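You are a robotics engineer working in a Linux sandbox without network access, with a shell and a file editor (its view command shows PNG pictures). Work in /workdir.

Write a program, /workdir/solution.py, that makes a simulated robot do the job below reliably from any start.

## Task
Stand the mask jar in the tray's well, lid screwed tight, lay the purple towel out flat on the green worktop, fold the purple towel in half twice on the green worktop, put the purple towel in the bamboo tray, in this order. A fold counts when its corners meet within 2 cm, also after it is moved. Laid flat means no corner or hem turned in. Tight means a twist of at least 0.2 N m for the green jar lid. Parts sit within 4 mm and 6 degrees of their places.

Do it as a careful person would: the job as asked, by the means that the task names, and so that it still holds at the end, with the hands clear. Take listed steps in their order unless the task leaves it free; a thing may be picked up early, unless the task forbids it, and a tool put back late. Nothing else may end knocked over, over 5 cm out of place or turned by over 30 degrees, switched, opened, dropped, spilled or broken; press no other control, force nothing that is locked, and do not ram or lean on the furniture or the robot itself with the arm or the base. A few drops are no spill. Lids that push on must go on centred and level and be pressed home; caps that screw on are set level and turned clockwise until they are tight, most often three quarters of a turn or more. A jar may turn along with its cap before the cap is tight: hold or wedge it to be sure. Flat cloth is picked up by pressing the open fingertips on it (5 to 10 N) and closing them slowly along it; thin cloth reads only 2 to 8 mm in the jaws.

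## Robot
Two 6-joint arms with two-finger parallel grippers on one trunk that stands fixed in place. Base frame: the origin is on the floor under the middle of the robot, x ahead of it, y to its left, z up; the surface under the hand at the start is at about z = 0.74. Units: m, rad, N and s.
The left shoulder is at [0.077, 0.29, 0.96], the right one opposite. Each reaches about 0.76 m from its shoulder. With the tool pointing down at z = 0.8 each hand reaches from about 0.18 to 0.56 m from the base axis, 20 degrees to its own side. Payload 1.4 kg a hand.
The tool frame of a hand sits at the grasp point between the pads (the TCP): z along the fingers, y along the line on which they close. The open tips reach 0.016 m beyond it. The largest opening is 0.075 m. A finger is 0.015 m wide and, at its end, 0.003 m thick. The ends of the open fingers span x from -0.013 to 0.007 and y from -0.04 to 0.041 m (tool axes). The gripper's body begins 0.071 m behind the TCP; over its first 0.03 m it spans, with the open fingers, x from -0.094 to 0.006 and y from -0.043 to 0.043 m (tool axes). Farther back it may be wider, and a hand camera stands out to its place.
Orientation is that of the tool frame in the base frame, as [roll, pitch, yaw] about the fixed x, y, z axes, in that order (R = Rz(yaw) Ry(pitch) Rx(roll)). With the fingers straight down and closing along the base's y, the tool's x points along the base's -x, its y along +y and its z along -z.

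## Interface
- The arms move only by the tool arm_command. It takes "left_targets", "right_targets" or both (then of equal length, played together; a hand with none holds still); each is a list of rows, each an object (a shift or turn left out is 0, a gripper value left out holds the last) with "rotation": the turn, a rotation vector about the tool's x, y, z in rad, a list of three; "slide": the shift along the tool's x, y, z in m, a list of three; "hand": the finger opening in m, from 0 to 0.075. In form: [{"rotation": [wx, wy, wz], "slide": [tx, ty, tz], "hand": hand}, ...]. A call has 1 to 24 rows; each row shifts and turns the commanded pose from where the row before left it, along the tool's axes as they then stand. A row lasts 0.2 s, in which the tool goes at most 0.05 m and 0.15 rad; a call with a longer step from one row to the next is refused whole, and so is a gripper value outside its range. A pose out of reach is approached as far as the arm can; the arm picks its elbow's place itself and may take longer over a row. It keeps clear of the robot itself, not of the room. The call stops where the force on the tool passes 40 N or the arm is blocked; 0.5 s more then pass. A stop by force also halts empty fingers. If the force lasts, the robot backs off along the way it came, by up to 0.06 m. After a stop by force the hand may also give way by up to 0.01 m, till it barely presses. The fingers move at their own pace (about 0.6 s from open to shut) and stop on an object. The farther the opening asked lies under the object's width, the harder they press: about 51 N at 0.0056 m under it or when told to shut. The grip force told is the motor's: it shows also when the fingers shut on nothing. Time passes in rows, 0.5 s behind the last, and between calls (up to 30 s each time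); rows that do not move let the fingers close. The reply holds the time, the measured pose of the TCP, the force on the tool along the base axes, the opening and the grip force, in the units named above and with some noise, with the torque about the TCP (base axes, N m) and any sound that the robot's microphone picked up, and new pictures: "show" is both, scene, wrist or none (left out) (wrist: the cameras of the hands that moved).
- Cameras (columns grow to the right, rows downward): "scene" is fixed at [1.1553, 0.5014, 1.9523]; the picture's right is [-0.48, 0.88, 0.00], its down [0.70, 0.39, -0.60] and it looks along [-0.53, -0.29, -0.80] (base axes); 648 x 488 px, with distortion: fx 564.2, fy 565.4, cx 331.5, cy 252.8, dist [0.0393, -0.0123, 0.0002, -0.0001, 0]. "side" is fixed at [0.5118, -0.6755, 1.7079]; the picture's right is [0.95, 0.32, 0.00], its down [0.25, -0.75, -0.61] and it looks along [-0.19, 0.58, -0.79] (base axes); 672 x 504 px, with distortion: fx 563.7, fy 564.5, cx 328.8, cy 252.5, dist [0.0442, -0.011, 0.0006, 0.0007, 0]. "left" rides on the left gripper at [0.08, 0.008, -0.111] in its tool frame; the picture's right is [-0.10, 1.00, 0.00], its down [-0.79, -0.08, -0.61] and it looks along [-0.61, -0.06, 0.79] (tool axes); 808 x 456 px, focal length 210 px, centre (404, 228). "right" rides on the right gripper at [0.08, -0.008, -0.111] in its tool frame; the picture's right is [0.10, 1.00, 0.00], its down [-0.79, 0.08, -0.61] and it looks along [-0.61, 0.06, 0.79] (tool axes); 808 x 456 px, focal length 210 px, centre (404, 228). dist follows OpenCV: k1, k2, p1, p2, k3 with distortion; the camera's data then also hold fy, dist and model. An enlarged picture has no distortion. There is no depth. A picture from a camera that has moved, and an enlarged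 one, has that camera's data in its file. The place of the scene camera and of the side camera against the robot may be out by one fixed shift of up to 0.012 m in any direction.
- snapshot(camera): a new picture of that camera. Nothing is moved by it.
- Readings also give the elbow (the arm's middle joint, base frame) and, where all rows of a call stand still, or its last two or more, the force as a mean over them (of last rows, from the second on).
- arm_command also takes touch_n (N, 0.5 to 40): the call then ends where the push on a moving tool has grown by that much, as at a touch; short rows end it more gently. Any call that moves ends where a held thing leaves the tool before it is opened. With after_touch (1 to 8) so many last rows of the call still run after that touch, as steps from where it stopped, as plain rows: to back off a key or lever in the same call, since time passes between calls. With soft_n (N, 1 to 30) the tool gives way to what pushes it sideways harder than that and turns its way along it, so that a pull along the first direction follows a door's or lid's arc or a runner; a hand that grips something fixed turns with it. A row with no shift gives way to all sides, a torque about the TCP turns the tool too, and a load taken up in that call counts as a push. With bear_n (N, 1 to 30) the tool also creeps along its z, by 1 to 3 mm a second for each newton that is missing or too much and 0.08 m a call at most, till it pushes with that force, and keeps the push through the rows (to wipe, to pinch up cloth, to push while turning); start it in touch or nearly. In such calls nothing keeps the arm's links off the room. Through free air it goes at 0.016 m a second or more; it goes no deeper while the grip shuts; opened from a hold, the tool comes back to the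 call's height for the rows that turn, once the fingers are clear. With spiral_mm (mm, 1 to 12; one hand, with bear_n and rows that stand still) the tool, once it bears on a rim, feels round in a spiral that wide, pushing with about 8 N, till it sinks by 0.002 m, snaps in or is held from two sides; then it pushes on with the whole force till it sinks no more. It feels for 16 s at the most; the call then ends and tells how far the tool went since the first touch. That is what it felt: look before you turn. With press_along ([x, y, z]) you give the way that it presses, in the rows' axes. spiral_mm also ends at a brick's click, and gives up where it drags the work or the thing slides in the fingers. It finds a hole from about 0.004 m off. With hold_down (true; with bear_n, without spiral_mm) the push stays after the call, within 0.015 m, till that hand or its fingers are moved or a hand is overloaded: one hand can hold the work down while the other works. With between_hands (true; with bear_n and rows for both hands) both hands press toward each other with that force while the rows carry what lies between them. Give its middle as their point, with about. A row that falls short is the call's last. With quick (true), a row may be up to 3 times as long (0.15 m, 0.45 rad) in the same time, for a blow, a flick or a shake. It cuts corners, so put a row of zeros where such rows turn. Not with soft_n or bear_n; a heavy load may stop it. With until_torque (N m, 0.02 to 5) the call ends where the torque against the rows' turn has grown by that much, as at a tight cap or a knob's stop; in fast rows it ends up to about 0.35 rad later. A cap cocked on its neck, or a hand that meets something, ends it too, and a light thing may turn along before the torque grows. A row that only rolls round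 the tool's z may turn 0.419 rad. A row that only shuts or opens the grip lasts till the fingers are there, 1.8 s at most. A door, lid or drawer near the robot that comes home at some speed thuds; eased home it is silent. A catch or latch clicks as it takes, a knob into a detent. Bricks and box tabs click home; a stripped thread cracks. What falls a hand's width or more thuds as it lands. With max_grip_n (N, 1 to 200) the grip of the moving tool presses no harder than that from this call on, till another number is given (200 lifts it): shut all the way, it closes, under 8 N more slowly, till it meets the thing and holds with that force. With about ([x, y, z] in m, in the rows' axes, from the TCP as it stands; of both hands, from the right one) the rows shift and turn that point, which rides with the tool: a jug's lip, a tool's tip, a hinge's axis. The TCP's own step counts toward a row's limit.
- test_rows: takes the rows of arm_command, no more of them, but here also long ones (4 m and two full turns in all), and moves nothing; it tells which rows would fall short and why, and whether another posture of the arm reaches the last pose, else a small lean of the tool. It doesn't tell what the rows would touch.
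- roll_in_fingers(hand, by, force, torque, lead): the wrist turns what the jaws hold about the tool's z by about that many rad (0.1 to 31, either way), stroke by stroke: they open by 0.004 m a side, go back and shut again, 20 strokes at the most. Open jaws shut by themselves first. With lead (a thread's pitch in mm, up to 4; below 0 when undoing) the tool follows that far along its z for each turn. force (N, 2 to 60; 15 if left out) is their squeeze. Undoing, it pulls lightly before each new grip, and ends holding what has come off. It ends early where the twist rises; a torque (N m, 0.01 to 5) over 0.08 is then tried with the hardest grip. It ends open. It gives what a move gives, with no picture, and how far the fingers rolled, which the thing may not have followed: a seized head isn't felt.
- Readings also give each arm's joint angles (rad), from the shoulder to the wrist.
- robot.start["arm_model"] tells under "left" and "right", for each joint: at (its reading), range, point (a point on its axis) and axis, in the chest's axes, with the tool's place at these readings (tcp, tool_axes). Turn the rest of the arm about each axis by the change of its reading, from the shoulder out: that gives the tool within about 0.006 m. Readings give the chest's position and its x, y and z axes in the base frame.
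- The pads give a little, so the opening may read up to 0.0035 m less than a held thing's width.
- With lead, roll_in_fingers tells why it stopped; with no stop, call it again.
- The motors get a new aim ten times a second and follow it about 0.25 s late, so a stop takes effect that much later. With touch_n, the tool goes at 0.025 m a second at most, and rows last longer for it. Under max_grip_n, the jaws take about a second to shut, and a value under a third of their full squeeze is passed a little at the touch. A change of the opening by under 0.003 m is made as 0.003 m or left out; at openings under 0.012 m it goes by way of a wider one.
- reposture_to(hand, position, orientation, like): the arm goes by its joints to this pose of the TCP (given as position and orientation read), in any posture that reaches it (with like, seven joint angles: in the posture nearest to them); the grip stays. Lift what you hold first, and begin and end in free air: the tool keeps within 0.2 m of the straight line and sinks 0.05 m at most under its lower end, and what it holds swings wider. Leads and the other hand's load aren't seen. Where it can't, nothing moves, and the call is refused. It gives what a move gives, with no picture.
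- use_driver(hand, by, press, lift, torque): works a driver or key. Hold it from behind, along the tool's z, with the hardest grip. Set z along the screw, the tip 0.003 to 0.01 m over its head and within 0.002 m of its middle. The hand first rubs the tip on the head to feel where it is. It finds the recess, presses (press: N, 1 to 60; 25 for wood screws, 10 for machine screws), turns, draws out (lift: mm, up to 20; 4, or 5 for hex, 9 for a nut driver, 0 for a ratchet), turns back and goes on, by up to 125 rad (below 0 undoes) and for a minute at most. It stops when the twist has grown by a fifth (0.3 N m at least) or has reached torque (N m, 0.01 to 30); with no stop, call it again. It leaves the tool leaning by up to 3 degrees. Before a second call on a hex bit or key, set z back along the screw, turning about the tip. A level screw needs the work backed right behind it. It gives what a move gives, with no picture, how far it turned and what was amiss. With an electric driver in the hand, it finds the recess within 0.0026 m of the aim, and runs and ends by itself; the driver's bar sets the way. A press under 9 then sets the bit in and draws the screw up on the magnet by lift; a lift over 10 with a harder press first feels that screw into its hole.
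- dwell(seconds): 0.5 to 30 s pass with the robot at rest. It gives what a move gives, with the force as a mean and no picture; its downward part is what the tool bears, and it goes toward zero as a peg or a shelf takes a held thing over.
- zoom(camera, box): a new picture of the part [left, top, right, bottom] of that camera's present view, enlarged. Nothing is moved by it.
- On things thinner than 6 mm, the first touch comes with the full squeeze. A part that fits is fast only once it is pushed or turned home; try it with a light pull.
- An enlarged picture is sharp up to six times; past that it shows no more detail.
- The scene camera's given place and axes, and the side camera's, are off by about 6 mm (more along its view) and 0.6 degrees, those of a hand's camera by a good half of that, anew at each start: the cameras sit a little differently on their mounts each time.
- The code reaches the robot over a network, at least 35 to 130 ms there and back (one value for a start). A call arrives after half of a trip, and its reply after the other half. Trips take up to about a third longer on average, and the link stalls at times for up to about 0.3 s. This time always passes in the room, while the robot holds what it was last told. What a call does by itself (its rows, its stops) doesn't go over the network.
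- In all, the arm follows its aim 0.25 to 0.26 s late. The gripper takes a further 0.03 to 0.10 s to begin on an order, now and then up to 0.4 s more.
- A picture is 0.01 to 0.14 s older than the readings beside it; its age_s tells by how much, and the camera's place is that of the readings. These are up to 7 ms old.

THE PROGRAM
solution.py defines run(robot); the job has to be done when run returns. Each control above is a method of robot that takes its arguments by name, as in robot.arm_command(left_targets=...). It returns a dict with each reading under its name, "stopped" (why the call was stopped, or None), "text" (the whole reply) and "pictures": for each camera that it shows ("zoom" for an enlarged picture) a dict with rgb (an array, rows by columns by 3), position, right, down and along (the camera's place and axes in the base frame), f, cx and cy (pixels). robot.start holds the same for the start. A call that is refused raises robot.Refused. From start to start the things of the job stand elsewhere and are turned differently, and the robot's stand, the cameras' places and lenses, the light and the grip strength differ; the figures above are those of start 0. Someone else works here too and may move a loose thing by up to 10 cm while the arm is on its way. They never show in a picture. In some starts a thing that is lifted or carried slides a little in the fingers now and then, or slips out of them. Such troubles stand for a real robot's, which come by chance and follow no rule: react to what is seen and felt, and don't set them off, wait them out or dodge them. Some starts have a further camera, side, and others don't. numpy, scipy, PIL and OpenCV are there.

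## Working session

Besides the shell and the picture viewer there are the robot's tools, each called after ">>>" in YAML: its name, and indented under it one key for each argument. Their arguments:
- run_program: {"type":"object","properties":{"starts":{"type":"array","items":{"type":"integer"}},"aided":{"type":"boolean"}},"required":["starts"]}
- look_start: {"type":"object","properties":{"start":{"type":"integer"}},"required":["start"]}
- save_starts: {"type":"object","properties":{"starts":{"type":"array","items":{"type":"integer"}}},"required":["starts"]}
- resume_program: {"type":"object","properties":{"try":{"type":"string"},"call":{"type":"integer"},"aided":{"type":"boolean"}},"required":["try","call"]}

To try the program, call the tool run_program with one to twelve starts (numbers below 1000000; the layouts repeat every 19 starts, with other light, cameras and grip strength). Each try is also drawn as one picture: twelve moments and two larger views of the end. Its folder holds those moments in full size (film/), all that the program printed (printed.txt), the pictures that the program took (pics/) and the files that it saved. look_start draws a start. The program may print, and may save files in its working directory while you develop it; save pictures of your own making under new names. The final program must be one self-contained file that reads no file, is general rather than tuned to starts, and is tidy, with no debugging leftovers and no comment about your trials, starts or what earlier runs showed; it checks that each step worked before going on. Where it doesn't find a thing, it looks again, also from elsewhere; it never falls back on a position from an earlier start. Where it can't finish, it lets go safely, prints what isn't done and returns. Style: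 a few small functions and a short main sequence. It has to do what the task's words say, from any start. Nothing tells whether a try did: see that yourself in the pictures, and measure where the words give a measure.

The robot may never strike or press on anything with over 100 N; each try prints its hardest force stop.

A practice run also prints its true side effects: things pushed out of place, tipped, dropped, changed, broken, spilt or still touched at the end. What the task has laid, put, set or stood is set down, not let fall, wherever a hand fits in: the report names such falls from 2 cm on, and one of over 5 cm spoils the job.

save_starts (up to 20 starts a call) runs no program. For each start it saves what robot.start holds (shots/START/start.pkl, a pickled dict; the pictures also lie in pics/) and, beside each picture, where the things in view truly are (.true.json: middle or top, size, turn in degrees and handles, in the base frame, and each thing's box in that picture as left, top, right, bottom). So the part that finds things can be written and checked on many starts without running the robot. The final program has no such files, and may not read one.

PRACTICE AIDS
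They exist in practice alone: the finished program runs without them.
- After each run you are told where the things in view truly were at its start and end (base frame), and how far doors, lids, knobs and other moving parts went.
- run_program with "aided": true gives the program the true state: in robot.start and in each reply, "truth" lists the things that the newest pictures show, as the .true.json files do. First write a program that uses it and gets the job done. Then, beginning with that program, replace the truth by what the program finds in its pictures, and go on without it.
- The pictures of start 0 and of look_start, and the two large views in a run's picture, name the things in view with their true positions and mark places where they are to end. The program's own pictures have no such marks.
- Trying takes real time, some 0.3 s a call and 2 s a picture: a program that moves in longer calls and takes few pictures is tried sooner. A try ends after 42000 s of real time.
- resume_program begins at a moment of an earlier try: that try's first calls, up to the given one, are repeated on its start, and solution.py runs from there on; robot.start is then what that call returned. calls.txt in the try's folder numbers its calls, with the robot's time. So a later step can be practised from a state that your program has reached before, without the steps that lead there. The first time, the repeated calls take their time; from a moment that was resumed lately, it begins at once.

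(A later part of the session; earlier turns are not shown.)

```bash
cd /workdir/dev; cat parts/e_towel.py
```

```text
# ---------------------------------------------------------------- seeing and pinching the towel

LENGTH, WIDTH = 0.435, 0.275
STRIP, PACKET = np.array([0.143, 0.445]), np.array([0.145, 0.228])     # what the towel covers when folded once and twice
HOLLOW = np.array([0.261, 0.18])                                       # the inside of the tray's big compartment
MEET = 0.02                     # how near the corners of a fold have to come
LAYER = 0.003                   # how much higher the pressed fingertips stay for each layer of cloth
LAYING = [(0, 1.06), (0.02, 0.95), (0.25, 0.84), (0.5, 0.65), (0.75, 0.38),
          (1, 0.07)]            # the hands' way in laying the towel out, as shares of their travel and of the hanging length


class Shape:
    """The part of the worktop that the towel covers, as some views show it."""

    def __init__(self, body, views, height=0.004, grid=Grid(cell=0.0015)):
        towel = sum(grid.warp(view, is_towel(view) & view.clear, height) for view in views)
        bare = sum(grid.warp(view, is_worktop(view) | is_tray(view), height) for view in views)
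        mask = (towel > 0.5) & (towel > 2.5 * bare - 0.5) & (body.worktop.room(grid.points) > 0.006)
        self.grid, self.mask = grid, ndimage.binary_fill_holes(largest(ndimage.binary_opening(mask)))
        self.doubt = 4 * towel * bare / np.maximum(towel + bare, 1) ** 2
        self.points = grid.points[self.mask]
        self.outline = grid.points[self.mask & ~ndimage.binary_erosion(self.mask)]
        self.share = len(self.points) * grid.cell ** 2 / (LENGTH * WIDTH)
        if len(self.points) < 100:
            raise Missing("the towel was not found")

    def tip(self, way):
        """The point that lies farthest along a way."""
        reach = self.points @ toward(way)
        return self.points[(reach > reach.max() - 0.001) & (norm(self.points - self.points[reach.argmax()]) < 0.02)].mean(0)

    def bulk(self, tip, radius=0.05):
        """How wide the band round a tip is on which the views disagree: the thicker the cloth lies, the wider."""
        return self.doubt[norm(self.grid.points - tip) < radius].sum() * self.grid.cell ** 2 / (2 * radius)

    def size(self):
        return np.sort(norm(np.diff(box_round(self.outline)[:3], axis=0)))

    def wedge(self, tip, radius=0.05):
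        """The way from a tip into the cloth, and half the angle that the cloth fills there."""
        points = self.points[norm(self.points - tip) < radius]
        return heading(points.mean(0) - tip), len(points) * (self.grid.cell / radius) ** 2

    def inside(self, point, margin):
        """The nearest point that lies well within the cloth."""
        depth = ndimage.distance_transform_edt(self.mask) * self.grid.cell
        points = self.grid.points[depth >= min(margin, depth.max())]
        return points[norm(points - point).argmin()]

    def rectangle(self, size):
        """The corners and the turn of the rectangle of this size whose sides best follow the outline."""
        fits = []
        for angle in np.radians(np.arange(-90, 90, 2)):
            axes = turn([0, 0, angle])[:2, :2]
            local = self.outline @ axes
            for corner in CORNERS:
                middle = corner * (np.percentile(corner * local, 95, axis=0) - np.divide(size, 2))
                beyond = (abs(local - middle) - np.divide(size, 2)).max(1)
                score = np.exp(-(beyond / 0.012) ** 2).mean() - 2 * (beyond > 0.02).mean()
                fits.append((score, (middle + CORNERS * size / 2) @ axes.T, angle))
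        return max(fits, key=lambda fit: fit[0])[1:]

    def corner(self, way, near=0.035, far=0.1):
        """Where the two edges that run toward the tip along a way would meet."""
        tip = self.tip(way)
        offsets = self.outline - tip
        ring, side = (norm(offsets) > near) & (norm(offsets) < far), offsets @ toward(way + np.pi / 2) > 0
        normals, levels = [], []
        for points in self.outline[ring & side], self.outline[ring & ~side]:
            if len(points) < 10:
                return tip + 0.03 * toward(way)
            normals.append(np.linalg.svd(points - points.mean(0), full_matrices=False)[2][1])
            levels.append(normals[-1] @ points.mean(0))
        return np.linalg.lstsq(normals, levels, rcond=0.2)[0] if abs(np.dot(*normals)) < 0.5 else tip + 0.03 * toward(way)

    def survey(self):
        """For the towel spread out: its turn, its four tips, and how much is missing at each."""
        ideal, angle = self.rectangle((WIDTH, LENGTH))
        ways = angle + np.arctan2(*CORNERS.T[::-1])
        tips = np.array([self.tip(way) for way in ways])
        blunt = np.array([(self.corner(way) - tip) @ toward(way) for way, tip in zip(ways, tips)])
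        return angle, ideal, tips, np.maximum(blunt, norm(ideal - tips) - 0.025)


def see_towel(body, height=0.004):
    look_round(body)
    shape = Shape(body, body.views, height)
    trace("shape", shape, body.views)
    return shape


def holds_cloth(arm):
    return 0.0015 < arm.gap < 0.028


def postures(body, arm, points, yaw, slack=0.0, pitch=0.0):
    """The axes with which the hand can work at points of the worktop; first those nearest to a yaw and a pitch."""
    tries = [(abs(lean - pitch) + 0.8 * abs(swing), lean, yaw + swing) for lean in np.arange(-0.6, 0.81, 0.1)
             for swing in np.arange(-slack, slack + 0.01, 0.15)]
    for _, pitch, yaw in sorted(tries):
        axes = facing(yaw, pitch)
        if body.fits(arm, *((at(point + by * toward(outward(arm, point)), height), axes)
                            for point in np.reshape(points, (-1, 2)) for by, height in ((0.01, 0.05), (0, 0.018)))):
            yield axes


def reaching(body, arm, points, yaw, slack=0.0, pitch=0.0):
    return choose(postures(body, arm, points, yaw, slack, pitch), "reach the towel")


def fingertips(point, height, axes):
    """The tool's pose at which the middle between the fingertips lies at this height over a point."""
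    return at(point, height) - TIP * axes[:, 2], axes


def pressing(arm, point, axes, force, layers=1):
    return fingertips(point, 0.002 + LAYER * layers - arm.give(point, force), axes)


def press_on(body, spots, opening, force, layers=1):
    """Presses the open fingertips on the cloth at each hand's point and axes."""
    height = 0.002 + LAYER * layers
    body.travel({arm: fingertips(point, height + 0.025, axes) for arm, (point, axes) in spots.items()}, 0.1, hand=opening, rest=0)
    if body.move({arm: [fingertips(point, height + 0.012, axes), pressing(arm, point, axes, force, layers)]
                  for arm, (point, axes) in spots.items()}, step=0.015):
        raise Failed("a hand was stopped over the towel")


def shut_on(body, arms):
    body.grip(arms, 0, 30)
    trace("pinch", *arms)
    if not all(map(holds_cloth, arms)):
        raise Failed("the fingers missed the towel")


def pinch(body, spots, opening, force, layers=1):
    press_on(body, spots, opening, force, layers)
    shut_on(body, spots)


def pinch_top(body, arm, point, axes, opening=0.045, layers=1):
    """Pinches the uppermost layer alone: a bite that takes more, or nothing, is tried again smaller or larger."""
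    for _ in range(2):
        with suppress(Failed):
            pinch(body, {arm: (point, axes)}, opening, 8, layers)
            if arm.gap < 0.0058:
                return
        opening *= 0.68 if holds_cloth(arm) else 1.25
        body.grip([arm], 0.04)
    pinch(body, {arm: (point, axes)}, opening, 8, layers)


def lead(body, paths, **options):
    """Moves hands that hold the towel through their points, heights and axes."""
    stopped = body.move({arm: [fingertips(*one) for one in path] for arm, path in paths.items()}, **{"step": 0.025, **options})
    if stopped or not ("hand" in options or all(map(holds_cloth, paths))):
        raise Failed("the towel was lost on the way")


def lay_down(body):
    """After a mishap: lays down what the hands still hold of the towel, and opens them."""
    for arm in body.arms:
        if arm.lost:
            body.renew_aim(arm)
    holding = [arm for arm in body.arms if holds_cloth(arm) and arm.pose[0][2] > TOP + 0.04]
    if holding:
        middle = work_place(body)
        body.move({arm: [raised(arm.aimed, 0.05), fingertips(middle + [0.03, arm.sign * 0.13], 0.12, facing()),
                         fingertips(middle + [0.08, arm.sign * 0.16], 0.015, facing())] for arm in holding}, step=0.025)
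    body.grip(body.arms, OPEN)
    rest(body)


# ---------------------------------------------------------------- spreading the towel

def work_place(body):
    """Where the middle of the spread towel is to lie."""
    return np.array([max(0.275, body.worktop.near + 0.03) + WIDTH / 2, max(0.0, body.tray.middle[1] + 0.39)])


class Edge:
    """Two tips that are taken for the ends of one of the towel's edges. The hand from across the worktop takes the first."""

    def __init__(self, body, shape, tips):
        self.middle, self.length = np.mean(tips, axis=0), norm(tips[0] - tips[1])
        first = body.left if self.middle[1] < work_place(body)[1] else body.right
        self.tips = dict(zip((first, body.other(first)), sorted(tips, key=lambda tip: norm(tip - first.points[0, :2]))))
        self.angle = wrap(heading(self.tips[body.left] - self.tips[body.right]) - np.pi / 2)
        self.side = np.sign((self.middle - shape.points.mean(0)) @ toward(self.angle))      # 1: far edge, -1: near edge
        self.kind = self.side if self.length > 0.31 else 0
        self.beyond = max(norm(tip - arm.points[0, :2]) for arm, tip in self.tips.items()) - 0.595      # the arms' reach
        self.slant = 0.9 * np.sign(self.angle - 0.2)        # how the hands are turned if they lay the towel out by a short edge


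def likely_edge(body, shape):
    """The straight edge with the cleanest corners; one that has just failed to open the towel gives way to others."""
    tips = []
    for tip in sorted(map(shape.tip, np.radians(np.arange(0, 360, 15))), key=lambda tip: shape.wedge(tip)[1]):
        if all(norm(tip - other) > 0.04 for other, _ in tips):
            tips.append((tip, 5 * abs(shape.wedge(tip, 0.025)[1] - 1.05) + 1.4 * np.log(shape.bulk(tip) + 0.002)))
    costs = {}
    for ends, flaws in (zip(*pair) for pair in combinations(tips, 2)):
        edge = Edge(body, shape, ends)
        excess = edge.length - (LENGTH if edge.kind else WIDTH) - 0.005
        crooked = norm(np.linspace(*ends, 20)[:, None] - shape.outline).min(1).mean()
        repeats = sum(kind == edge.kind and abs(share - shape.share) < 0.06 for share, kind in body.tried[-4:])
        gain = abs(edge.kind) * (12 * max(0, shape.share - 0.6) - 0.3 * edge.side)
        costs[edge] = sum(flaws) + max(-14 * excess, 290 * excess) + 55 * crooked + 2.5 * repeats + 2 * (edge.beyond > 0) - gain
    return choose(sorted(costs, key=costs.get), "take the towel")


def grip_spot(body, shape, arm, tip, side, slant):
    """Where, and with which axes, a hand pinches a tip as an end of the far (1) or near (-1) edge."""
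    inward, half = shape.wedge(tip)
    swing = arm.sign * side * min(half, 0.9)
    point = tip + 0.037 * toward(inward + 0.44 * swing)
    trace("grip", point, wrap(inward + swing + arm.sign * np.pi / 2 - slant))
    return point, reaching(body, arm, point, wrap(inward + swing + arm.sign * np.pi / 2 - slant), slack=1.8)


def slide(body, shape, point, shift):
    """Presses on the towel near a point and slides it by a shift."""
    point, layers = shape.inside(point, 0.035), 1 / max(shape.share, 0.3)
    arm = body.left if (point + shift / 2)[1] > 0 else body.right
    axes = reaching(body, arm, [point, point + shift], outward(arm, point), slack=0.6)
    press_on(body, {arm: (point, axes)}, 0.05, 6, layers)
    body.go(arm, *(pressing(arm, one, axes, 6, layers) for one in np.linspace(point, point + shift, 5)), step=0.02)
    trace("slid", point, shift, arm)


def take_edge(body, shape, edge):
    """Pinches both ends of an edge; where the hands lack room, the first one draws its end aside. Gives how far apart they are."""
    (first, tip), (second, other) = edge.tips.items()
    slant = edge.slant * (0.22 < edge.length < 0.31)
    point, axes = grip_spot(body, shape, first, tip, edge.side, slant)
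    pinch_top(body, first, point, axes)
    if first.sign * (point - other)[1] < 0.22:
        aside = first.sign * toward(np.clip(edge.angle, -0.5, 0.5) + np.pi / 2)
        point = np.clip(other + aside * (edge.length - 0.025 if edge.length > 0.22 else 0.34), [0.3, -1], [0.53, 1])
        lead(body, {first: [(first.aimed[0][:2], 0.04, axes), (point, 0.04, facing())]})
        body.travel({second: (at(other + [0, second.sign * 0.05], 0.18), facing())}, rest=2)
        way, shape = shape.wedge(other)[0] + np.pi, Shape(body, [look(body, second)], grid=Grid(other - 0.17, other + 0.17, 0.0015))
        other = shape.tip(way)
        trace("shape", shape, [look(body, second)])
    other, axes = grip_spot(body, shape, second, other, edge.side, slant)
    pinch_top(body, second, other, axes)
    return norm(point - other)


def stretch(body, y, apart):
    """Lifts the towel, and moves the hands apart till the edge between them is taut; gives how far apart they are then."""
    apart = np.clip(apart - 0.04, 0.17, 0.38)
    lead(body, {arm: [(arm.aimed[0][:2], 0.06, arm.aimed[1]), ([0.42, y + arm.sign * apart / 2], 0.2, facing())] for arm in body.arms})
    for apart in np.arange(apart, 0.42, 0.02):
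        lead(body, {arm: [([0.4, y + arm.sign * apart / 2], 0.29, facing())] for arm in body.arms}, rest=2)
        lag = sum(arm.sign * (arm.aimed[0] - arm.pose[0])[1] for arm in body.arms)
        if lag > 0.018:
            break
    trace("stretch", apart, lag, body.left.gap, body.right.gap)
    return apart - lag + 0.008


def lay_along(body, start, end, hang, across, stroke):
    """Lets the towel hang over one place and lays it toward another. across leads from these to the left hand.
    As they open, the fingers stroke the corners flat, outward and by stroke."""
    for steps in LAYING[:1], LAYING[1:]:
        lead(body, {arm: [(start + by * (end - start) + arm.sign * across, share * hang, facing()) for by, share in steps]
                    for arm in body.arms}, step=0.04, rest=3)
    body.move({arm: [pressing(arm, end + arm.sign * across, facing(), 3)] for arm in body.arms}, step=0.01)
    body.move({arm: [pressing(arm, end + arm.sign * 1.15 * across + stroke, facing(), 3)] for arm in body.arms},
              step=0.005, hand=(0.004, 0.06))


def lay_out(body, apart, side, slant):
    """Lifts the towel by the edge that the hands hold and lays it down, drawing it on a little so that nothing stays tucked under."""
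    x, y = work_place(body)
    half = stretch(body, y, apart) / 2
    if half < 0.135:
        start, end = np.c_[[0.35, 0.4], (y - 0.25, min(0.29, y + 0.22)) if side * slant > 0 else (0.32, y - 0.15)]
        lay_along(body, start, end, 0.39, half * toward(slant + np.pi / 2), 0.025 * unit(end - start))
    else:
        start, end = np.c_[(x - 0.155, x + 0.17) if side > 0 else (0.65, x - 0.125), [y, y]]
        lay_along(body, start, end, 0.26, np.array([0, half]), 0)


def fetch(body, shape):
    """Lifts the towel off the tray and lays it on the worktop."""
    arm, place = body.right, work_place(body)
    point = shape.inside(place - [0.1, 0], 0.03)
    pinch(body, {arm: (point, reaching(body, arm, point, 0, slack=1.2))}, 0.045, 8, layers=4)
    lead(body, {arm: [(point, 0.1, facing()), (point + [0.03, 0], 0.36, facing()), (place - [0.05, 0], 0.3, facing()),
                      (place + [-0.03, 0.1], 0.04, facing(0.8, 0.4))]})
    body.grip([arm], OPEN)


def lies_flat(body, shape):
    """Whether the towel lies where it is to be folded, with no corner or hem turned in."""
    if shape.share < 0.995 - 0.005 * min(3, sum(share > 0.97 for share, _ in body.tried)):
        return False
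    angle, ideal, _, missing = shape.survey()
    trace("survey", angle, missing, ideal.mean(0) - work_place(body))
    off = ideal.mean(0) - work_place(body)
    return missing.max() < 0.011 and abs(angle) < 0.2 and norm(off - [0.025, 0]) < 0.055 and off[1] > -0.025


def spread_step(body, shape):
    """Takes the step that brings the towel nearer to lying flat. A heap is first taken by its two far tips."""
    if (body.tray.outside(shape.points) < 0).mean() > 0.15:
        return fetch(body, shape)
    heap = shape.share < 0.45 and not body.tried and not body.foldings
    edge = Edge(body, shape, [shape.tip(np.pi / 4), shape.tip(-np.pi / 4)]) if heap else likely_edge(body, shape)
    trace("edge", edge.length, edge.angle, edge.side, edge.beyond)
    if edge.beyond > 0:
        point = edge.middle + 0.05 * unit(shape.points.mean(0) - edge.middle)
        return slide(body, shape, point, min(edge.beyond + 0.05, 0.2) * unit([0.25, 0] - edge.middle))
    body.tried.append((shape.share, edge.kind))
    return lay_out(body, take_edge(body, shape, edge), edge.side, edge.slant)
```

```bash
cd /workdir/dev; cat parts/c_things.py; grep -n "def begin" -A28 harness.py; grep -n "^def " harness.py
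```

```text
# ---------------------------------------------------------------- finding the jar, its lid and the tray

def is_lid(view):
    return (view.tint[..., 0] > 0.14) & (view.tint[..., 1] > 0.03)


def is_lid_side(view):
    """The lid's green also under the coloured light that things beside it throw back."""
    return (view.tint[..., 0] > -0.1) & (view.tint.sum(-1) > 0.15)


def is_jar(view):
    return (abs(view.tint - [-0.2, -0.07]) < [0.13, 0.19]).all(-1)


def is_cream(view):
    return norm(view.tint - [-0.11, 0.06]) < 0.07


def is_tray(view):
    return (view.tint[..., 0] < -0.17) & (view.tint[..., 1] > 0.05)


def is_towel(view):
    return (view.tint[..., 0] < -0.22) & (view.tint[..., 1] < -0.34)


class Round:
    """A round thing: the height at which it is held, and its circular edges as radius, height and the colour inside.
    It may be tipped about its middle, and lie by lift above the worktop."""

    def __init__(self, name, level, circles, hollow=False, tipped=(0, 0, 0), lift=0.0):
        self.name, self.level, self.hollow, self.tests = name, level + lift, hollow, [circle[2] for circle in circles]
        angles, axes = np.linspace(0, 2 * np.pi, 48, endpoint=False), turn(tipped)
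        self.circle = np.repeat(np.arange(len(circles)), len(angles))
        radius, height = np.array([circle[:2] for circle in circles])[self.circle].T[..., None]
        self.outward = np.tile(np.c_[np.cos(angles), np.sin(angles), 0 * angles], (len(circles), 1)) @ axes.T
        self.height, self.axis, half = height.max() + lift, axes[:, 2], height.max() / 2
        self.points = radius * self.outward + (height - half) * self.axis + (half + lift) * UP
        self.faces = (1.0 * (height == height.max()) - (height == height.min())) * self.axis

    def shown(self, eye):
        """How well each point shows as an edge to an eye, which is given in the thing's own axes."""
        rays = unit(eye - self.points)
        side = (rays * self.outward).sum(1) * np.where((rays * self.faces).sum(1) > 0, -1, 1)
        return np.clip(4 * side, self.hollow, 1)


JAR_EDGES = [(0.0271, 0.052, is_lid), (0.0275, 0.039, is_lid_side), (0.0265, 0.001, is_jar)]
LID = Round("the lid", 0.009, [(0.0271, 0.0128, is_lid), (0.0275, 0.0, is_lid_side)])
SHUT_JAR = Round("the closed jar", 0.043, JAR_EDGES)
RAISED_JAR = Round("the jar", 0.01, JAR_EDGES[:2] + [(0.0265, 0.001, lambda view: view.clear)])
OPEN_JAR = Round("the jar", 0.022, [(0.0238, 0.048, is_jar), (0.0205, 0.048, lambda view: is_jar(view) | is_cream(view)),
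                                    (0.027, 0.036, is_jar), (0.0265, 0.001, is_jar)], True)
WELL = Round("the well", 0.02, [(*edge, is_tray) for edge in ((0.0333, 0.0225), (0.0302, 0.0225), (0.028, 0.0195), (0.028, 0.005))], True)


def spot(body, test, height, least, views=None):
    """Where the views, or the last look round, show a disc of a colour at a height, with at least this share of it; else None."""
    grid = Grid(cell=0.003)
    share = ndimage.gaussian_filter(grid.share(views or body.views, test, height)[0], 1)
    share = ndimage.white_tophat(share, round(0.08 / grid.cell))
    score = ndimage.gaussian_filter(share, 0.012 / grid.cell) * (body.worktop.room(grid.points) > 0.01)
    return grid.points.reshape(-1, 2)[score.argmax()] if score.max() > least else None


def spot_lid(body):
    return spot(body, is_lid, 0.008, 0.2)


def spot_open_jar(body):
    return spot(body, is_cream, 0.043, 0.3)


def match(view, thing, poses, ways, reach, hidden, doubt=0.0):
    """Shifts each pose of a thing along two ways till its circles lie on edges of the view; gives the best, and how well.
    doubt is what it costs to lie away from the first pose."""
    colours, expected = np.array([test(view) for test in thing.tests]), poses[0]
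    scale, corner = view.focal / norm(poses[0][0] - view.place), np.array(view.rgb.shape[1::-1]) - 1
    for step, count in ((0.001, round(reach / 0.001)), (0.00025, 5)):
        logs = np.log(cv2.GaussianBlur(view.rgb.astype(np.float32), (0, 0), 0.7 + 0.5 * step * scale) + 20)
        logs[hidden] = np.nan
        steps = step * np.arange(-count, count + 1)
        shifts, found = np.stack(np.meshgrid(steps, steps), -1).reshape(-1, 2) @ ways, []
        for place, axes in poses:
            deep, *sides = (view.pixels(place + shifts[:, None] + (thing.points + side * thing.outward) @ axes.T)
                            for side in (-0.0015, -step - 0.0003, step + 0.0003))
            inner, outer = (cv2.remap(logs, np.float32(side), None, cv2.INTER_LINEAR, borderValue=(np.nan,) * 3) for side in sides)
            column, row = np.moveaxis(np.clip(deep + 0.5, 0, corner).astype(int), -1, 0)
            scores = np.nan_to_num(np.sqrt(norm(inner - outer)) * colours[thing.circle, row, column] - 0.22)
            scores = (scores * thing.shown((view.place - place) @ axes)).mean(1)
            scores -= doubt * (norm(place + shifts - expected[0]) + 0.02 * norm(turn_between(expected[1], axes)))
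            found.append(((place + shifts[scores.argmax()], axes), scores.max()))
        poses = [pose for pose, _ in found]
    return max(found, key=lambda one: one[1])


def outline(view, thing, pose):
    """The part of the view that a thing covers."""
    corners = cv2.convexHull(np.int32(view.pixels(pose[0] + (thing.points + 0.001 * thing.outward) @ pose[1].T)))
    return cv2.fillConvexPoly(np.zeros(view.rgb.shape[:2], np.uint8), corners, 1) > 0


def surroundings(point, top, bottom=0.0):
    return np.array([at(point, height) + [x, y, 0] for x in (-0.045, 0.045) for y in (-0.045, 0.045) for height in (bottom, top)])


def measure(view, thing, point, height=0.0, hidden=False, reach=0.017):
    """Just where an upright thing is that is expected near a point."""
    hidden = hidden | ~view.clear
    pose, score = match(view, thing, [(at(point, height), np.eye(3))], np.eye(3)[:2], reach, hidden)
    shown = outline(view, thing, pose) & ~hidden
    share = (np.any([test(view) for test in thing.tests], axis=0) & shown).sum() / (shown.sum() + 1)
    trace("measure", view, thing, pose, score, share)
    if share + 2.5 * score < 0.72:
        raise Failed(f"{thing.name} isn't where it was seen")
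    return pose[0][:2]


class Tray:
    """Where the last look round showed the tray: along runs from its big compartment to its well, left across that."""

    def __init__(self, body):
        grid, views = Grid(), [view for view in body.views if view.arm is body.right]
        wood, cloth = (grid.share(views, test, 0.026)[0] for test in (is_tray, is_towel))
        mask = (wood + cloth > 0.8) & (body.worktop.room(grid.points) > -0.005)
        mask = largest(ndimage.binary_opening(ndimage.binary_closing(mask, iterations=3), iterations=3), wood > 0.8) & (wood > 0.8)
        corners = box_round(grid.points[ndimage.binary_opening(mask)])
        across, along = sorted((corners[1] - corners[0], corners[2] - corners[1]), key=norm)
        if abs(norm(along) - 0.344) > 0.04 or abs(norm(across) - 0.19) > 0.025:
            raise Missing("the tray was not found")
        self.along = unit(along) * np.sign(along[0])
        self.angle, self.left = heading(self.along), toward(heading(self.along) + np.pi / 2)
        end = corners.mean(0) + self.along * norm(along) / 2
        self.well, self.middle, self.hollow = (end - by * self.along for by in (0.04, 0.172, 0.208))

    def outside(self, places):
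        """How far places lie outside the tray."""
        return (abs((places - self.middle) @ np.c_[self.along, self.left]) - [0.172, 0.095]).max(-1)


def clearance(body, places, others=(), tray=True):
    """How far places lie from the towel, the round things at the other points and the tray."""
    grid = Grid(cell=0.004)
    towel = ndimage.binary_opening(grid.share(body.views, is_towel, 0.01)[0] > 0.5, iterations=2)
    room = grid.read(ndimage.distance_transform_edt(~towel) * grid.cell, places)
    if tray:
        room = np.clip(body.tray.outside(places), 0, room)
    return np.min([room] + [norm(places - point) - 0.028 for point in others], axis=0)
27:def begin(robot, state=None):
28-    r = Counting(robot)
29-    if state is None:
30-        b = Body(r); b.start0 = {k: v for k, v in robot.start.items() if k != 'pictures'}; b.views = survey(b)
31-        keep_all('views',b.views)
32-        T = r.truth; c = T.get('green worktop', {}).get('top'); w = b.worktop
33-        b.extra = {}
34-        if c:
35-            mid = np.array([w.far - .305 - .003, (w.left + w.right) / 2 + .001]); b.extra['gauge'] = (np.array(c[:2]), mid, w.numbers[0])
36-        save_state(b); return b
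37-    st = pickle.load(open(state, 'rb')); b = Body.__new__(Body); b.robot = r; r.n = st['n']; r.truth = {**st['truth'], **r.truth}
38-    b.left, b.right = b.arms = Arm.__new__(Arm), Arm.__new__(Arm)
39-    for a, d in zip(b.arms, st['arms']): a.__dict__.update(d)
40-    b.worktop = Worktop(st['top']); b.extra = st['extra']; b.start0 = st['model']; b.reply = robot.start
41-    if 'left_position' in robot.start: b.take(robot.start)
42-    b.troubled=False;b.tried=[(0,0)]
43-    b.__dict__.update(st.get('job') or dict(tight=b.extra.get('tight',True),tried=[],folds=0,closed=np.pi))
44-    if 'tray' in st: b.tray=Tray.__new__(Tray);b.tray.__dict__.update(st['tray'])
45-    return b
46-def mine(b, p):
47-    c, mid, yaw = b.extra['gauge']; p = np.array(p, float); out = p.copy()
48-    out[..., :2] = (p[..., :2] - c + mid) @ turn([0, 0, yaw])[:2, :2].T; return out
49-def true_of(b, name, key='centre'): return mine(b, b.robot.truth[name][key])
50-def keep(name, v):
51-    d = dict(rgb=v.rgb, focal=v.focal, centre=v.centre, place=v.place, axes=v.axes, colour=v.arm.colour, arm=v.arm.side if v.arm else None)
52-    pickle.dump(d, open(name + '.view', 'wb'))
53-def tell(b, arm, tag=''):
54-    r = b.reply; s = arm.side
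55-    say(b.robot.n, tag, 't', r['t'], 'p', (arm.pose[0] - TOP * UP) * 1e3, 'F', r.get(s + '_mean force', r[s + '_wrist_force']), 'Tq', r[s + '_wrist_torque'], 'gap', r[s + '_finger_gap'], r[s + '_grip_force'], 'miss', (arm.measured[0] - arm.aim[0]) * 1e3)
--
229:def begin(*a):
230-    if len(a)==1: a=(a[0],find_state(a[0]))
231-    b=_begin(*a);TR['b']=b
232-    for arm in b.arms: arm.__dict__.setdefault('lost',False);arm.__dict__.setdefault('load',None)
233-    return b
234-
235-def tr(b,tag):
236-    b.robot.snapshot(camera='left');T=b.robot.truth
237-    l,j=np.array(T['green jar lid']['centre']),np.array(T['mask jar']['centre'])
238-    say('   TRUE',tag,'lid-jar',(l-j)*1e3,'jar',j*1e3,'tilt',T['green jar lid']['tilt'],T['mask jar']['tilt'])
239-
240-def zshot(b,name,lo=(.15,-.25,0),hi=(.6,.3,.4),cam='scene'):
241-    p=b.start0.get('cams',{}).get(cam) if 0 else None
242-    if 'cam' not in TR: TR['cam']=b.robot.snapshot(camera=cam)['pictures'][cam]
243-    p=TR['cam'];X=np.array([[x,y,TOP+z] for x in(lo[0],hi[0]) for y in(lo[1],hi[1]) for z in(lo[2],hi[2])])-p['position']
244-    u=np.c_[p['cx']+p['f']*(X@p['right'])/(X@p['along']),p['cy']+p['f']*(X@p['down'])/(X@p['along'])]
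245-    H,W=p['rgb'].shape[:2];m=(u.min(0)+u.max(0))/2;h=min(1,max(np.ptp(u,axis=0)/[W,H]))*np.array([W,H])/2;m=np.clip(m,h,[W,H]-h)
246-    r=b.robot.zoom(camera=cam,box=[int(v) for v in(*(m-h),*(m+h))]);cv2.imwrite(name+'.png',r['pictures']['zoom']['rgb'][...,::-1]);say(b.robot.n,name,tw(b),'gaps %.1f %.1f'%(b.left.gap*1e3,b.right.gap*1e3))
247-_trace=trace
248-def trace(*a):
249-    try: _trace(*a)
250-    except Exception as e: say('TRACE ERROR',a[0],repr(e))
251-def fresh(b):
252-    b.robot.snapshot(camera='scene');return mine(b,b.robot.truth['purple towel']['own_corners'])
253-def pairs(b,tag):
254-    c=fresh(b);o=np.argsort(c[:,1]);I=lambda a:np.round(a*1e3).astype(int).tolist();out=[]
255-    top=TR.get('top',[0,3])
256-    for p in (o[:2],o[2:]):
257-        p=sorted(p,key=lambda k:k in top);out+=[I(c[p[1],:2]-c[p[0],:2]),'z',I(c[p,2]-TOP)]
6:def say(*a):
22:def save_state(b, **extra):
27:def begin(robot, state=None):
46:def mine(b, p):
49:def true_of(b, name, key='centre'): return mine(b, b.robot.truth[name][key])
50:def keep(name, v):
53:def tell(b, arm, tag=''):
56:def box(c,r,h): return np.array([[c[0]+i*r,c[1]+j*r,TOP+k*h] for i in(-1,1) for j in(-1,1) for k in(0,1)])
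57:def towel(b,tag=''):
61:def shot(b,name,cam='scene'):
63:def pinch0(b,spots,opening=.04,depth=.004,rows=5):
69:def depth(a,p,force): return force*norm(np.array(p[:2])-a.points[1][:2])**2/60
70:def pinch1(b,spots,opening=.05,force=8,layers=1,grip=30,above=.06):
77:def fold1(b,c):
91:def spread(c): return "spread %.0f"%(max(norm(c[i,:2]-c[j,:2]) for i in range(4) for j in range(i))*1e3)
92:def purple(v): return norm(v.tint-[-.54,-.78])<.35
93:def rect_of(b,views,h=.008):
97:def scoop_pose(arm,point,way,tilt,h,opening=OPEN,flip=1):
101:def crease_pose(pin,way,gap,tilt,h,flip=1):
104:def crease_grip(b,arm,e,way,D=.05,t0=.15,t1=.15,force=7,flip=1,n=14):
113:def pattern(b,u,tag=''):
117:def stack(b,u,tag='',order=(1,0,3,2)):
121:def rpy(arm):
123:def flip2(b,D=.05,w=.03,s=.03,tilt=0.,pitch=.15,rim=-.253,pics=True):
142:def grab(b,arm,e,way,D=.055,tilt=.15,force=7):
146:def flip1(b,D=.035,w=.022,s=.02,shear=.007,goal=.45,op=.055,pics=True,hold=False):
164:def into_tray(b,c,A,near,yc,D=.06,w=.035,pics=True):
179:def keep_all(name,views):
182:def mosaic(b,shape,views,name):
192:def tw(b):
196:def trace(tag,*a):
219:def find_state(robot):
229:def begin(*a):
235:def tr(b,tag):
240:def zshot(b,name,lo=(.15,-.25,0),hi=(.6,.3,.4),cam='scene'):
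248:def trace(*a):
251:def fresh(b):
253:def pairs(b,tag):
259:def stack2(b,tag):
264:def trace(tag,*a):
278:def trace(tag,*a):
284:def trace(tag,*a):
293:def trace(tag,*a):
```

```bash
cd /workdir/runs; for s in 305 307; do echo == $s; cat 121_start$s/printed.txt | head -30; wc -l 121_start$s/calls.txt; cut -c1-110 121_start$s/calls.txt | sed -n 85,150p; done
```

```text
== 305
Not done: screwing the lid tight and standing the jar in the well; laying the towel flat, folding it twice and putting it in the tray; making sure that the jar still stands in the well
514 121_start305/calls.txt
85 146.0 s arm_command
86 147.4 s arm_command
87 147.5 s snapshot
88 147.5 s zoom
89 148.9 s arm_command
90 150.1 s arm_command
91 151.3 s arm_command
92 154.4 s arm_command
93 155.6 s arm_command
94 155.7 s test_rows
95 155.7 s test_rows
96 155.8 s test_rows
97 155.8 s test_rows
98 155.9 s test_rows
99 156.0 s test_rows
100 156.0 s test_rows
101 156.1 s test_rows
102 156.2 s test_rows
103 156.2 s test_rows
104 156.3 s test_rows
105 156.3 s test_rows
106 156.4 s test_rows
107 156.5 s test_rows
108 156.5 s test_rows
109 156.6 s test_rows
110 156.7 s test_rows
111 156.7 s test_rows
112 157.8 s arm_command
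113 158.8 s arm_command
114 159.7 s arm_command
115 160.7 s arm_command
116 165.5 s arm_command
117 165.5 s snapshot
118 165.6 s zoom
119 166.6 s arm_command
120 167.4 s reposture_to
121 172.8 s arm_command
122 173.8 s arm_command
123 173.8 s snapshot
124 173.9 s zoom
125 175.2 s arm_command
126 176.4 s arm_command
127 177.4 s arm_command
128 178.3 s arm_command
129 179.5 s arm_command
130 180.3 s arm_command
131 181.0 s reposture_to
132 184.0 s arm_command
133 186.2 s arm_command
134 188.7 s arm_command
135 193.4 s arm_command
136 193.5 s snapshot
137 193.6 s zoom
138 194.8 s arm_command
139 196.0 s arm_command
140 197.2 s arm_command
141 198.7 s arm_command
142 199.8 s arm_command
143 204.9 s arm_command
144 204.9 s snapshot
145 205.0 s zoom
146 206.2 s arm_command
147 207.3 s arm_command
148 208.5 s arm_command
149 209.7 s arm_command
150 211.1 s arm_command
== 307
Not done: screwing the lid tight and standing the jar in the well; laying the towel flat, folding it twice and putting it in the tray; making sure that the jar still stands in the well
547 121_start307/calls.txt
85 144.9 s arm_command
86 146.3 s arm_command
87 146.4 s snapshot
88 146.5 s zoom
89 147.9 s arm_command
90 149.1 s arm_command
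91 150.3 s arm_command
92 155.9 s arm_command
93 157.1 s arm_command
94 157.2 s test_rows
95 157.3 s test_rows
96 157.3 s test_rows
97 157.4 s test_rows
98 157.5 s test_rows
99 157.6 s test_rows
100 157.7 s test_rows
101 157.7 s test_rows
102 157.8 s test_rows
103 157.9 s test_rows
104 158.0 s test_rows
105 158.1 s test_rows
106 158.1 s test_rows
107 158.2 s test_rows
108 158.3 s test_rows
109 158.4 s test_rows
110 158.4 s test_rows
111 158.5 s test_rows
112 159.7 s arm_command
113 160.7 s arm_command
114 161.7 s arm_command
115 162.6 s arm_command
116 167.5 s arm_command
117 167.6 s snapshot
118 167.6 s zoom
119 168.7 s arm_command
120 169.4 s reposture_to
121 174.9 s arm_command
122 176.1 s arm_command
123 176.2 s snapshot
124 176.2 s zoom
125 177.6 s arm_command
126 178.9 s arm_command
127 180.0 s arm_command
128 181.0 s arm_command
129 182.2 s arm_command
130 183.0 s arm_command
131 183.8 s reposture_to
132 186.8 s arm_command
133 189.0 s arm_command
134 191.5 s arm_command
135 192.7 s test_rows
136 196.3 s arm_command
137 196.4 s snapshot
138 196.5 s zoom
139 197.7 s arm_command
140 198.9 s arm_command
141 200.1 s arm_command
142 201.6 s arm_command
143 202.8 s arm_command
144 208.2 s arm_command
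145 208.2 s snapshot
146 208.3 s zoom
147 209.8 s arm_command
148 210.9 s arm_command
149 212.3 s arm_command
150 213.5 s arm_command
```

```bash
cd /workdir/dev; grep -n "^def \|^class " parts/b_vision.py; sed -n '/^def look(/,$p' parts/b_vision.py; sed -n 196,218p harness.py; sed -n 264,305p harness.py
```

```text
10:def chroma(rgb, blur=0.8):
16:class View:
62:def sample(image, pixels, outside=0.0):
66:class Grid:
96:def worktop_colour(views):
108:def is_worktop(view):
112:def largest(mask, counted=True):
118:def box_round(points):
123:def steepest(image, points, normals, reach, width=2.0):
137:def pixel_normals(view, points, along, across):
157:class Worktop:
179:def rough_worktop(views):
191:def worktop_edges(views, worktop, reach):
207:def shared_features(views):
225:def seen_fingertips(views):
238:def calibrate(arms, views):
302:def station(arm, numbers):
308:def rest(body, arms=None):
314:def scan(body, stations):
323:def survey(body):
333:def look_round(body):
341:def look(body, arm, points=None):
def look(body, arm, points=None):
    """A new view of a hand's camera; with points, enlarged to the part that holds them."""
    if points is None:
        return View(body.robot.snapshot(camera=arm.side)["pictures"][arm.side], arm)
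    whole = look(body, arm)
    pixels, size = whole.pixels(points), np.array(whole.rgb.shape[1::-1])
    half = np.clip((np.ptp(pixels, axis=0) / size).max(), 1 / 6, 1) * size / 2
    middle = np.clip((pixels.min(0) + pixels.max(0)) / 2, half, size - half)
    box = [int(round(edge)) for edge in (*(middle - half), *(middle + half))]
    return View(body.robot.zoom(camera=arm.side, box=box)["pictures"]["zoom"], arm)
def trace(tag,*a):
    b=TR['b'];out=[]
    if tag=='held' or b is None: return
    if tag=='shot': shot(b,f's{b.robot.n+1}');say(b.robot.n,'shot',tw(b));return
    if tag=='shape':
        mosaic(b,a[0],a[1],f'o{b.robot.n}');keep_all(f'views_{b.robot.n}',a[1]);save_state(b);say(b.robot.n,'shape %.3f'%a[0].share,tw(b),*a[2:]);return
    if a and isinstance(a[0],View):
        v,th,pose=a[:3];I=v.rgb.copy()
        for p in v.pixels(pose[0]+th.points@pose[1].T): cv2.circle(I,(int(p[0]+.5),int(p[1]+.5)),1,(255,0,0),-1)
        TR['n']+=1;cv2.imwrite(f"m{TR['n']}.png",I[::-1,::-1,::-1]);keep(f"m{TR['n']}",v);out.append(f"[m{TR['n']}] {th.name}")
        a=((pose[0]-TOP*UP),)+a[3:]
    for x in a:
        if isinstance(x,Arm):
            r=b.reply;out.append(f"{x.side[0]} {np.round((x.pose[0]-TOP*UP)*1e3).astype(int).tolist()} {rpy(x)} Fz {r[x.side+'_wrist_force'][2]} gap {x.gap*1e3:.1f}".replace(', ',' '))
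        elif isinstance(x,tuple): out.append(str(np.round((x[0]-TOP*UP)*1e3,1)))
        elif isinstance(x,np.ndarray): out.append(str(np.round(x*1e3,1)))
        elif isinstance(x,float): out.append(f'{x:.4g}' if abs(x)<.1 else f'{x:.2f}')
        else: out.append(str(x))
    say(b.robot.n,tag,*out)
    if tag=='step': save_state(b,tight=b.tight);keep_all(f'views_{b.robot.n}',b.views)
    T=b.robot.truth
    if getattr(b.robot,'watch',0) and tag in('turned','down','lid above seat','tight','seated','aligned') and 'mask jar' in T:
        say('      true',*[f"{n[-3:]} {np.round((true_of(b,n)-TOP*UP)*1e3).astype(int)} yaw {T[n]['yaw']} tilt {T[n]['tilt']}" for n in('green jar lid','mask jar')])
def trace(tag,*a):
    b=TR['b']
    try:
        if tag=='corner':
            v,tip,h=a;I=v.rgb.copy();p=v.pixels(at(tip,h));cv2.circle(I,(int(p[0]+.5),int(p[1]+.5)),3,(255,255,0),-1);cv2.imwrite(f'c{b.robot.n}.png',I[::-1,::-1,::-1]);keep(f'c{b.robot.n}',v);pickle.dump((tip,mine(b,b.robot.truth['purple towel']['own_corners']) if b.robot.truth else None),open(f'c{b.robot.n}.true','wb'))
            if 'purple towel' in b.robot.truth:
                c=mine(b,b.robot.truth['purple towel']['own_corners'])[:,:2];d=(tip-c)*1e3
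                say(b.robot.n,'corner',v.arm.side[0],np.round(tip*1e3),'seen-true',[(k,*np.round(d[k],1).tolist()) for k in range(4) if norm(d[k])<45])
        elif tag=='look': v=look(b,a[0],[at(a[1]+.06*c,.01) for c in CORNERS]);keep(f'l{b.robot.n}',v);cv2.imwrite(f'l{b.robot.n}.png',v.rgb[::-1,::-1,::-1])
        elif tag=='pairs': pairs(b,a[0])
        elif tag=='stack': stack2(b,a[0])
        else: _trace2(tag,*a)
    except Exception as e: say('TRACE ERROR',tag,repr(e))
_trace3=trace
def trace(tag,*a):
    b=TR['b']
    if tag=='pic':
        p=a[0].pose[0];zshot(b,f'p{b.robot.n}',(p[0]-.08,p[1]-.07,0),(p[0]+.08,p[1]+.12,.08))
    else: _trace3(tag,*a)
_trace4=trace
def trace(tag,*a):
    b=TR['b']
    if tag=='beyond':
        v=a[1];cv2.imwrite(f'l{b.robot.n}.png',v.rgb[::-1,::-1,::-1]);keep(f'l{b.robot.n}',v);out=''
        if 'purple towel' in b.robot.truth: c=mine(b,b.robot.truth['purple towel']['own_corners']);out='true %.1f'%((c[:2,0].max()-c[2:,0].max())*1e3)
        say(b.robot.n,'beyond %.1f'%(a[0]*1e3),out)
    else: _trace4(tag,*a)

_trace5=trace
def trace(tag,*a):
    b=TR['b']
    if tag=='bite':
        v=a[-1];cv2.imwrite(f'b{b.robot.n}.png',v.rgb[::-1,::-1,::-1]);keep(f'b{b.robot.n}',v);_trace5(tag,np.array(a[:-1]),tips_place(b.right),b.right,tw(b))
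    else: _trace5(tag,*a)
```

```bash
cd /workdir/dev; sed -n 16,62p parts/b_vision.py; sed -n 292,340p parts/b_vision.py
```

```text
class View:
    """A picture of a hand's camera, with that camera's true pose."""

    def __init__(self, picture, arm):
        self.rgb, self.arm, self.joints = picture["rgb"], arm, arm.joints
        self.focal, self.centre = picture["f"], np.array([picture["cx"], picture["cy"]]) - 0.5
        self.given = (np.array(picture["position"], float),
                      square_up(np.c_[picture["right"], picture["down"], picture["along"]]))
        self.place, self.axes = self.posed(arm.errors)

    def posed(self, errors):
        return self.arm.corrected(self.joints, *self.given, errors, mount=True)

    @cached_property
    def tint(self):
        """Chroma against the worktop's."""
        return chroma(self.rgb) - self.arm.colour

    def pixels(self, points):
        seen = (np.asarray(points, float) - self.place) @ self.axes
        return self.centre + self.focal * seen[..., :2] / np.maximum(seen[..., 2:], 1e-3)

    def rays(self, pixels):
        flat = (np.asarray(pixels, float) - self.centre) / self.focal
        return np.concatenate([flat, np.ones_like(flat[..., :1])], -1) @ self.axes.T

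    def beside_hand(self):
        mask = np.ones(self.rgb.shape[:2], np.uint8)
        cv2.fillPoly(mask, [np.round(self.centre + self.focal * HAND_OUTLINE).astype(np.int32)], 0)
        return mask

    def beside_frame(self):
        """Where the robot's own frame doesn't hide the worktop."""
        rays = self.rays(np.moveaxis(np.indices(self.rgb.shape[:2])[::-1], 0, -1))
        drop = max(self.place[2] - TOP - 0.05, 0)
        return (self.place[0] - BAR - 0.005) * -rays[..., 2] + drop * rays[..., 0] > 0

    @cached_property
    def clear(self):
        """Where the picture shows something other than the black parts of the robot."""
        dark = cv2.GaussianBlur(self.rgb, (0, 0), 1).max(2) < 95
        dark &= norm(self.tint - GREY) < 0.25
        dark = cv2.morphologyEx(dark.astype(np.uint8), cv2.MORPH_OPEN, np.ones((3, 3)))
        return cv2.dilate(dark, np.ones((5, 5))) == 0


def sample(image, pixels, outside=0.0):
    x, _ = adjust(np.zeros(len(sizes)), (25, 15, 8, 4, 2, 1, 1))
    x[34:39] = rough_worktop(views).numbers
    for reach, scales in ((14, (6, 3, 2)), (5, (1.5, 1, 0.7, 0.7))):
        edges = worktop_edges(views, Worktop(x[34:39]), reach)
        x, left = adjust(x, scales)
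    if (abs(left[:len(pairs)]) < 1).sum() < 200 or (abs(left[len(pairs):]) < 1).sum() < 150:
        raise Failed("the hands' cameras could not be calibrated")
    return Worktop(x[34:39])


def station(arm, numbers):
    """The pose that is given for the left hand, mirrored for the right one."""
    (x, y, z), (yaw, pitch, roll) = numbers
    return np.array([x, arm.sign * y, z]), facing(arm.sign * yaw, pitch, arm.sign * roll)


def rest(body, arms=None):
    """Takes the hands out of the way, the higher one first."""
    for arm in sorted(arms or body.arms, key=lambda arm: -arm.pose[0][2]):
        body.travel({arm: station(arm, REST)})


def scan(body, stations):
    """Looks round with both hands, which end at rest; keeps the views."""
    body.views = []
    for one in stations:
        body.travel({arm: station(arm, one) for arm in body.arms}, rest=2, hand=OPEN, show="wrist")
        body.views += [View(body.reply["pictures"][arm.side], arm) for arm in body.arms]
    return body.views


def survey(body):
    """The first look round, by which the hands are calibrated."""
    views = scan(body, SURVEY + [REST])
    for arm in body.arms:
        arm.colour = worktop_colour([view for view in views if view.arm is arm])
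    body.worktop = calibrate(body.arms, views)
    body.tray = Tray(body)
    return views


def look_round(body):
    """Looks anew where everything is; a tray that is covered is taken to be where it last showed."""
    scan(body, (SURVEY[2:] if body.searching else [SURVEY[1], SURVEY[3]]) + [REST])
    body.searching = False
    with suppress(Failed):
        body.tray = Tray(body)
```

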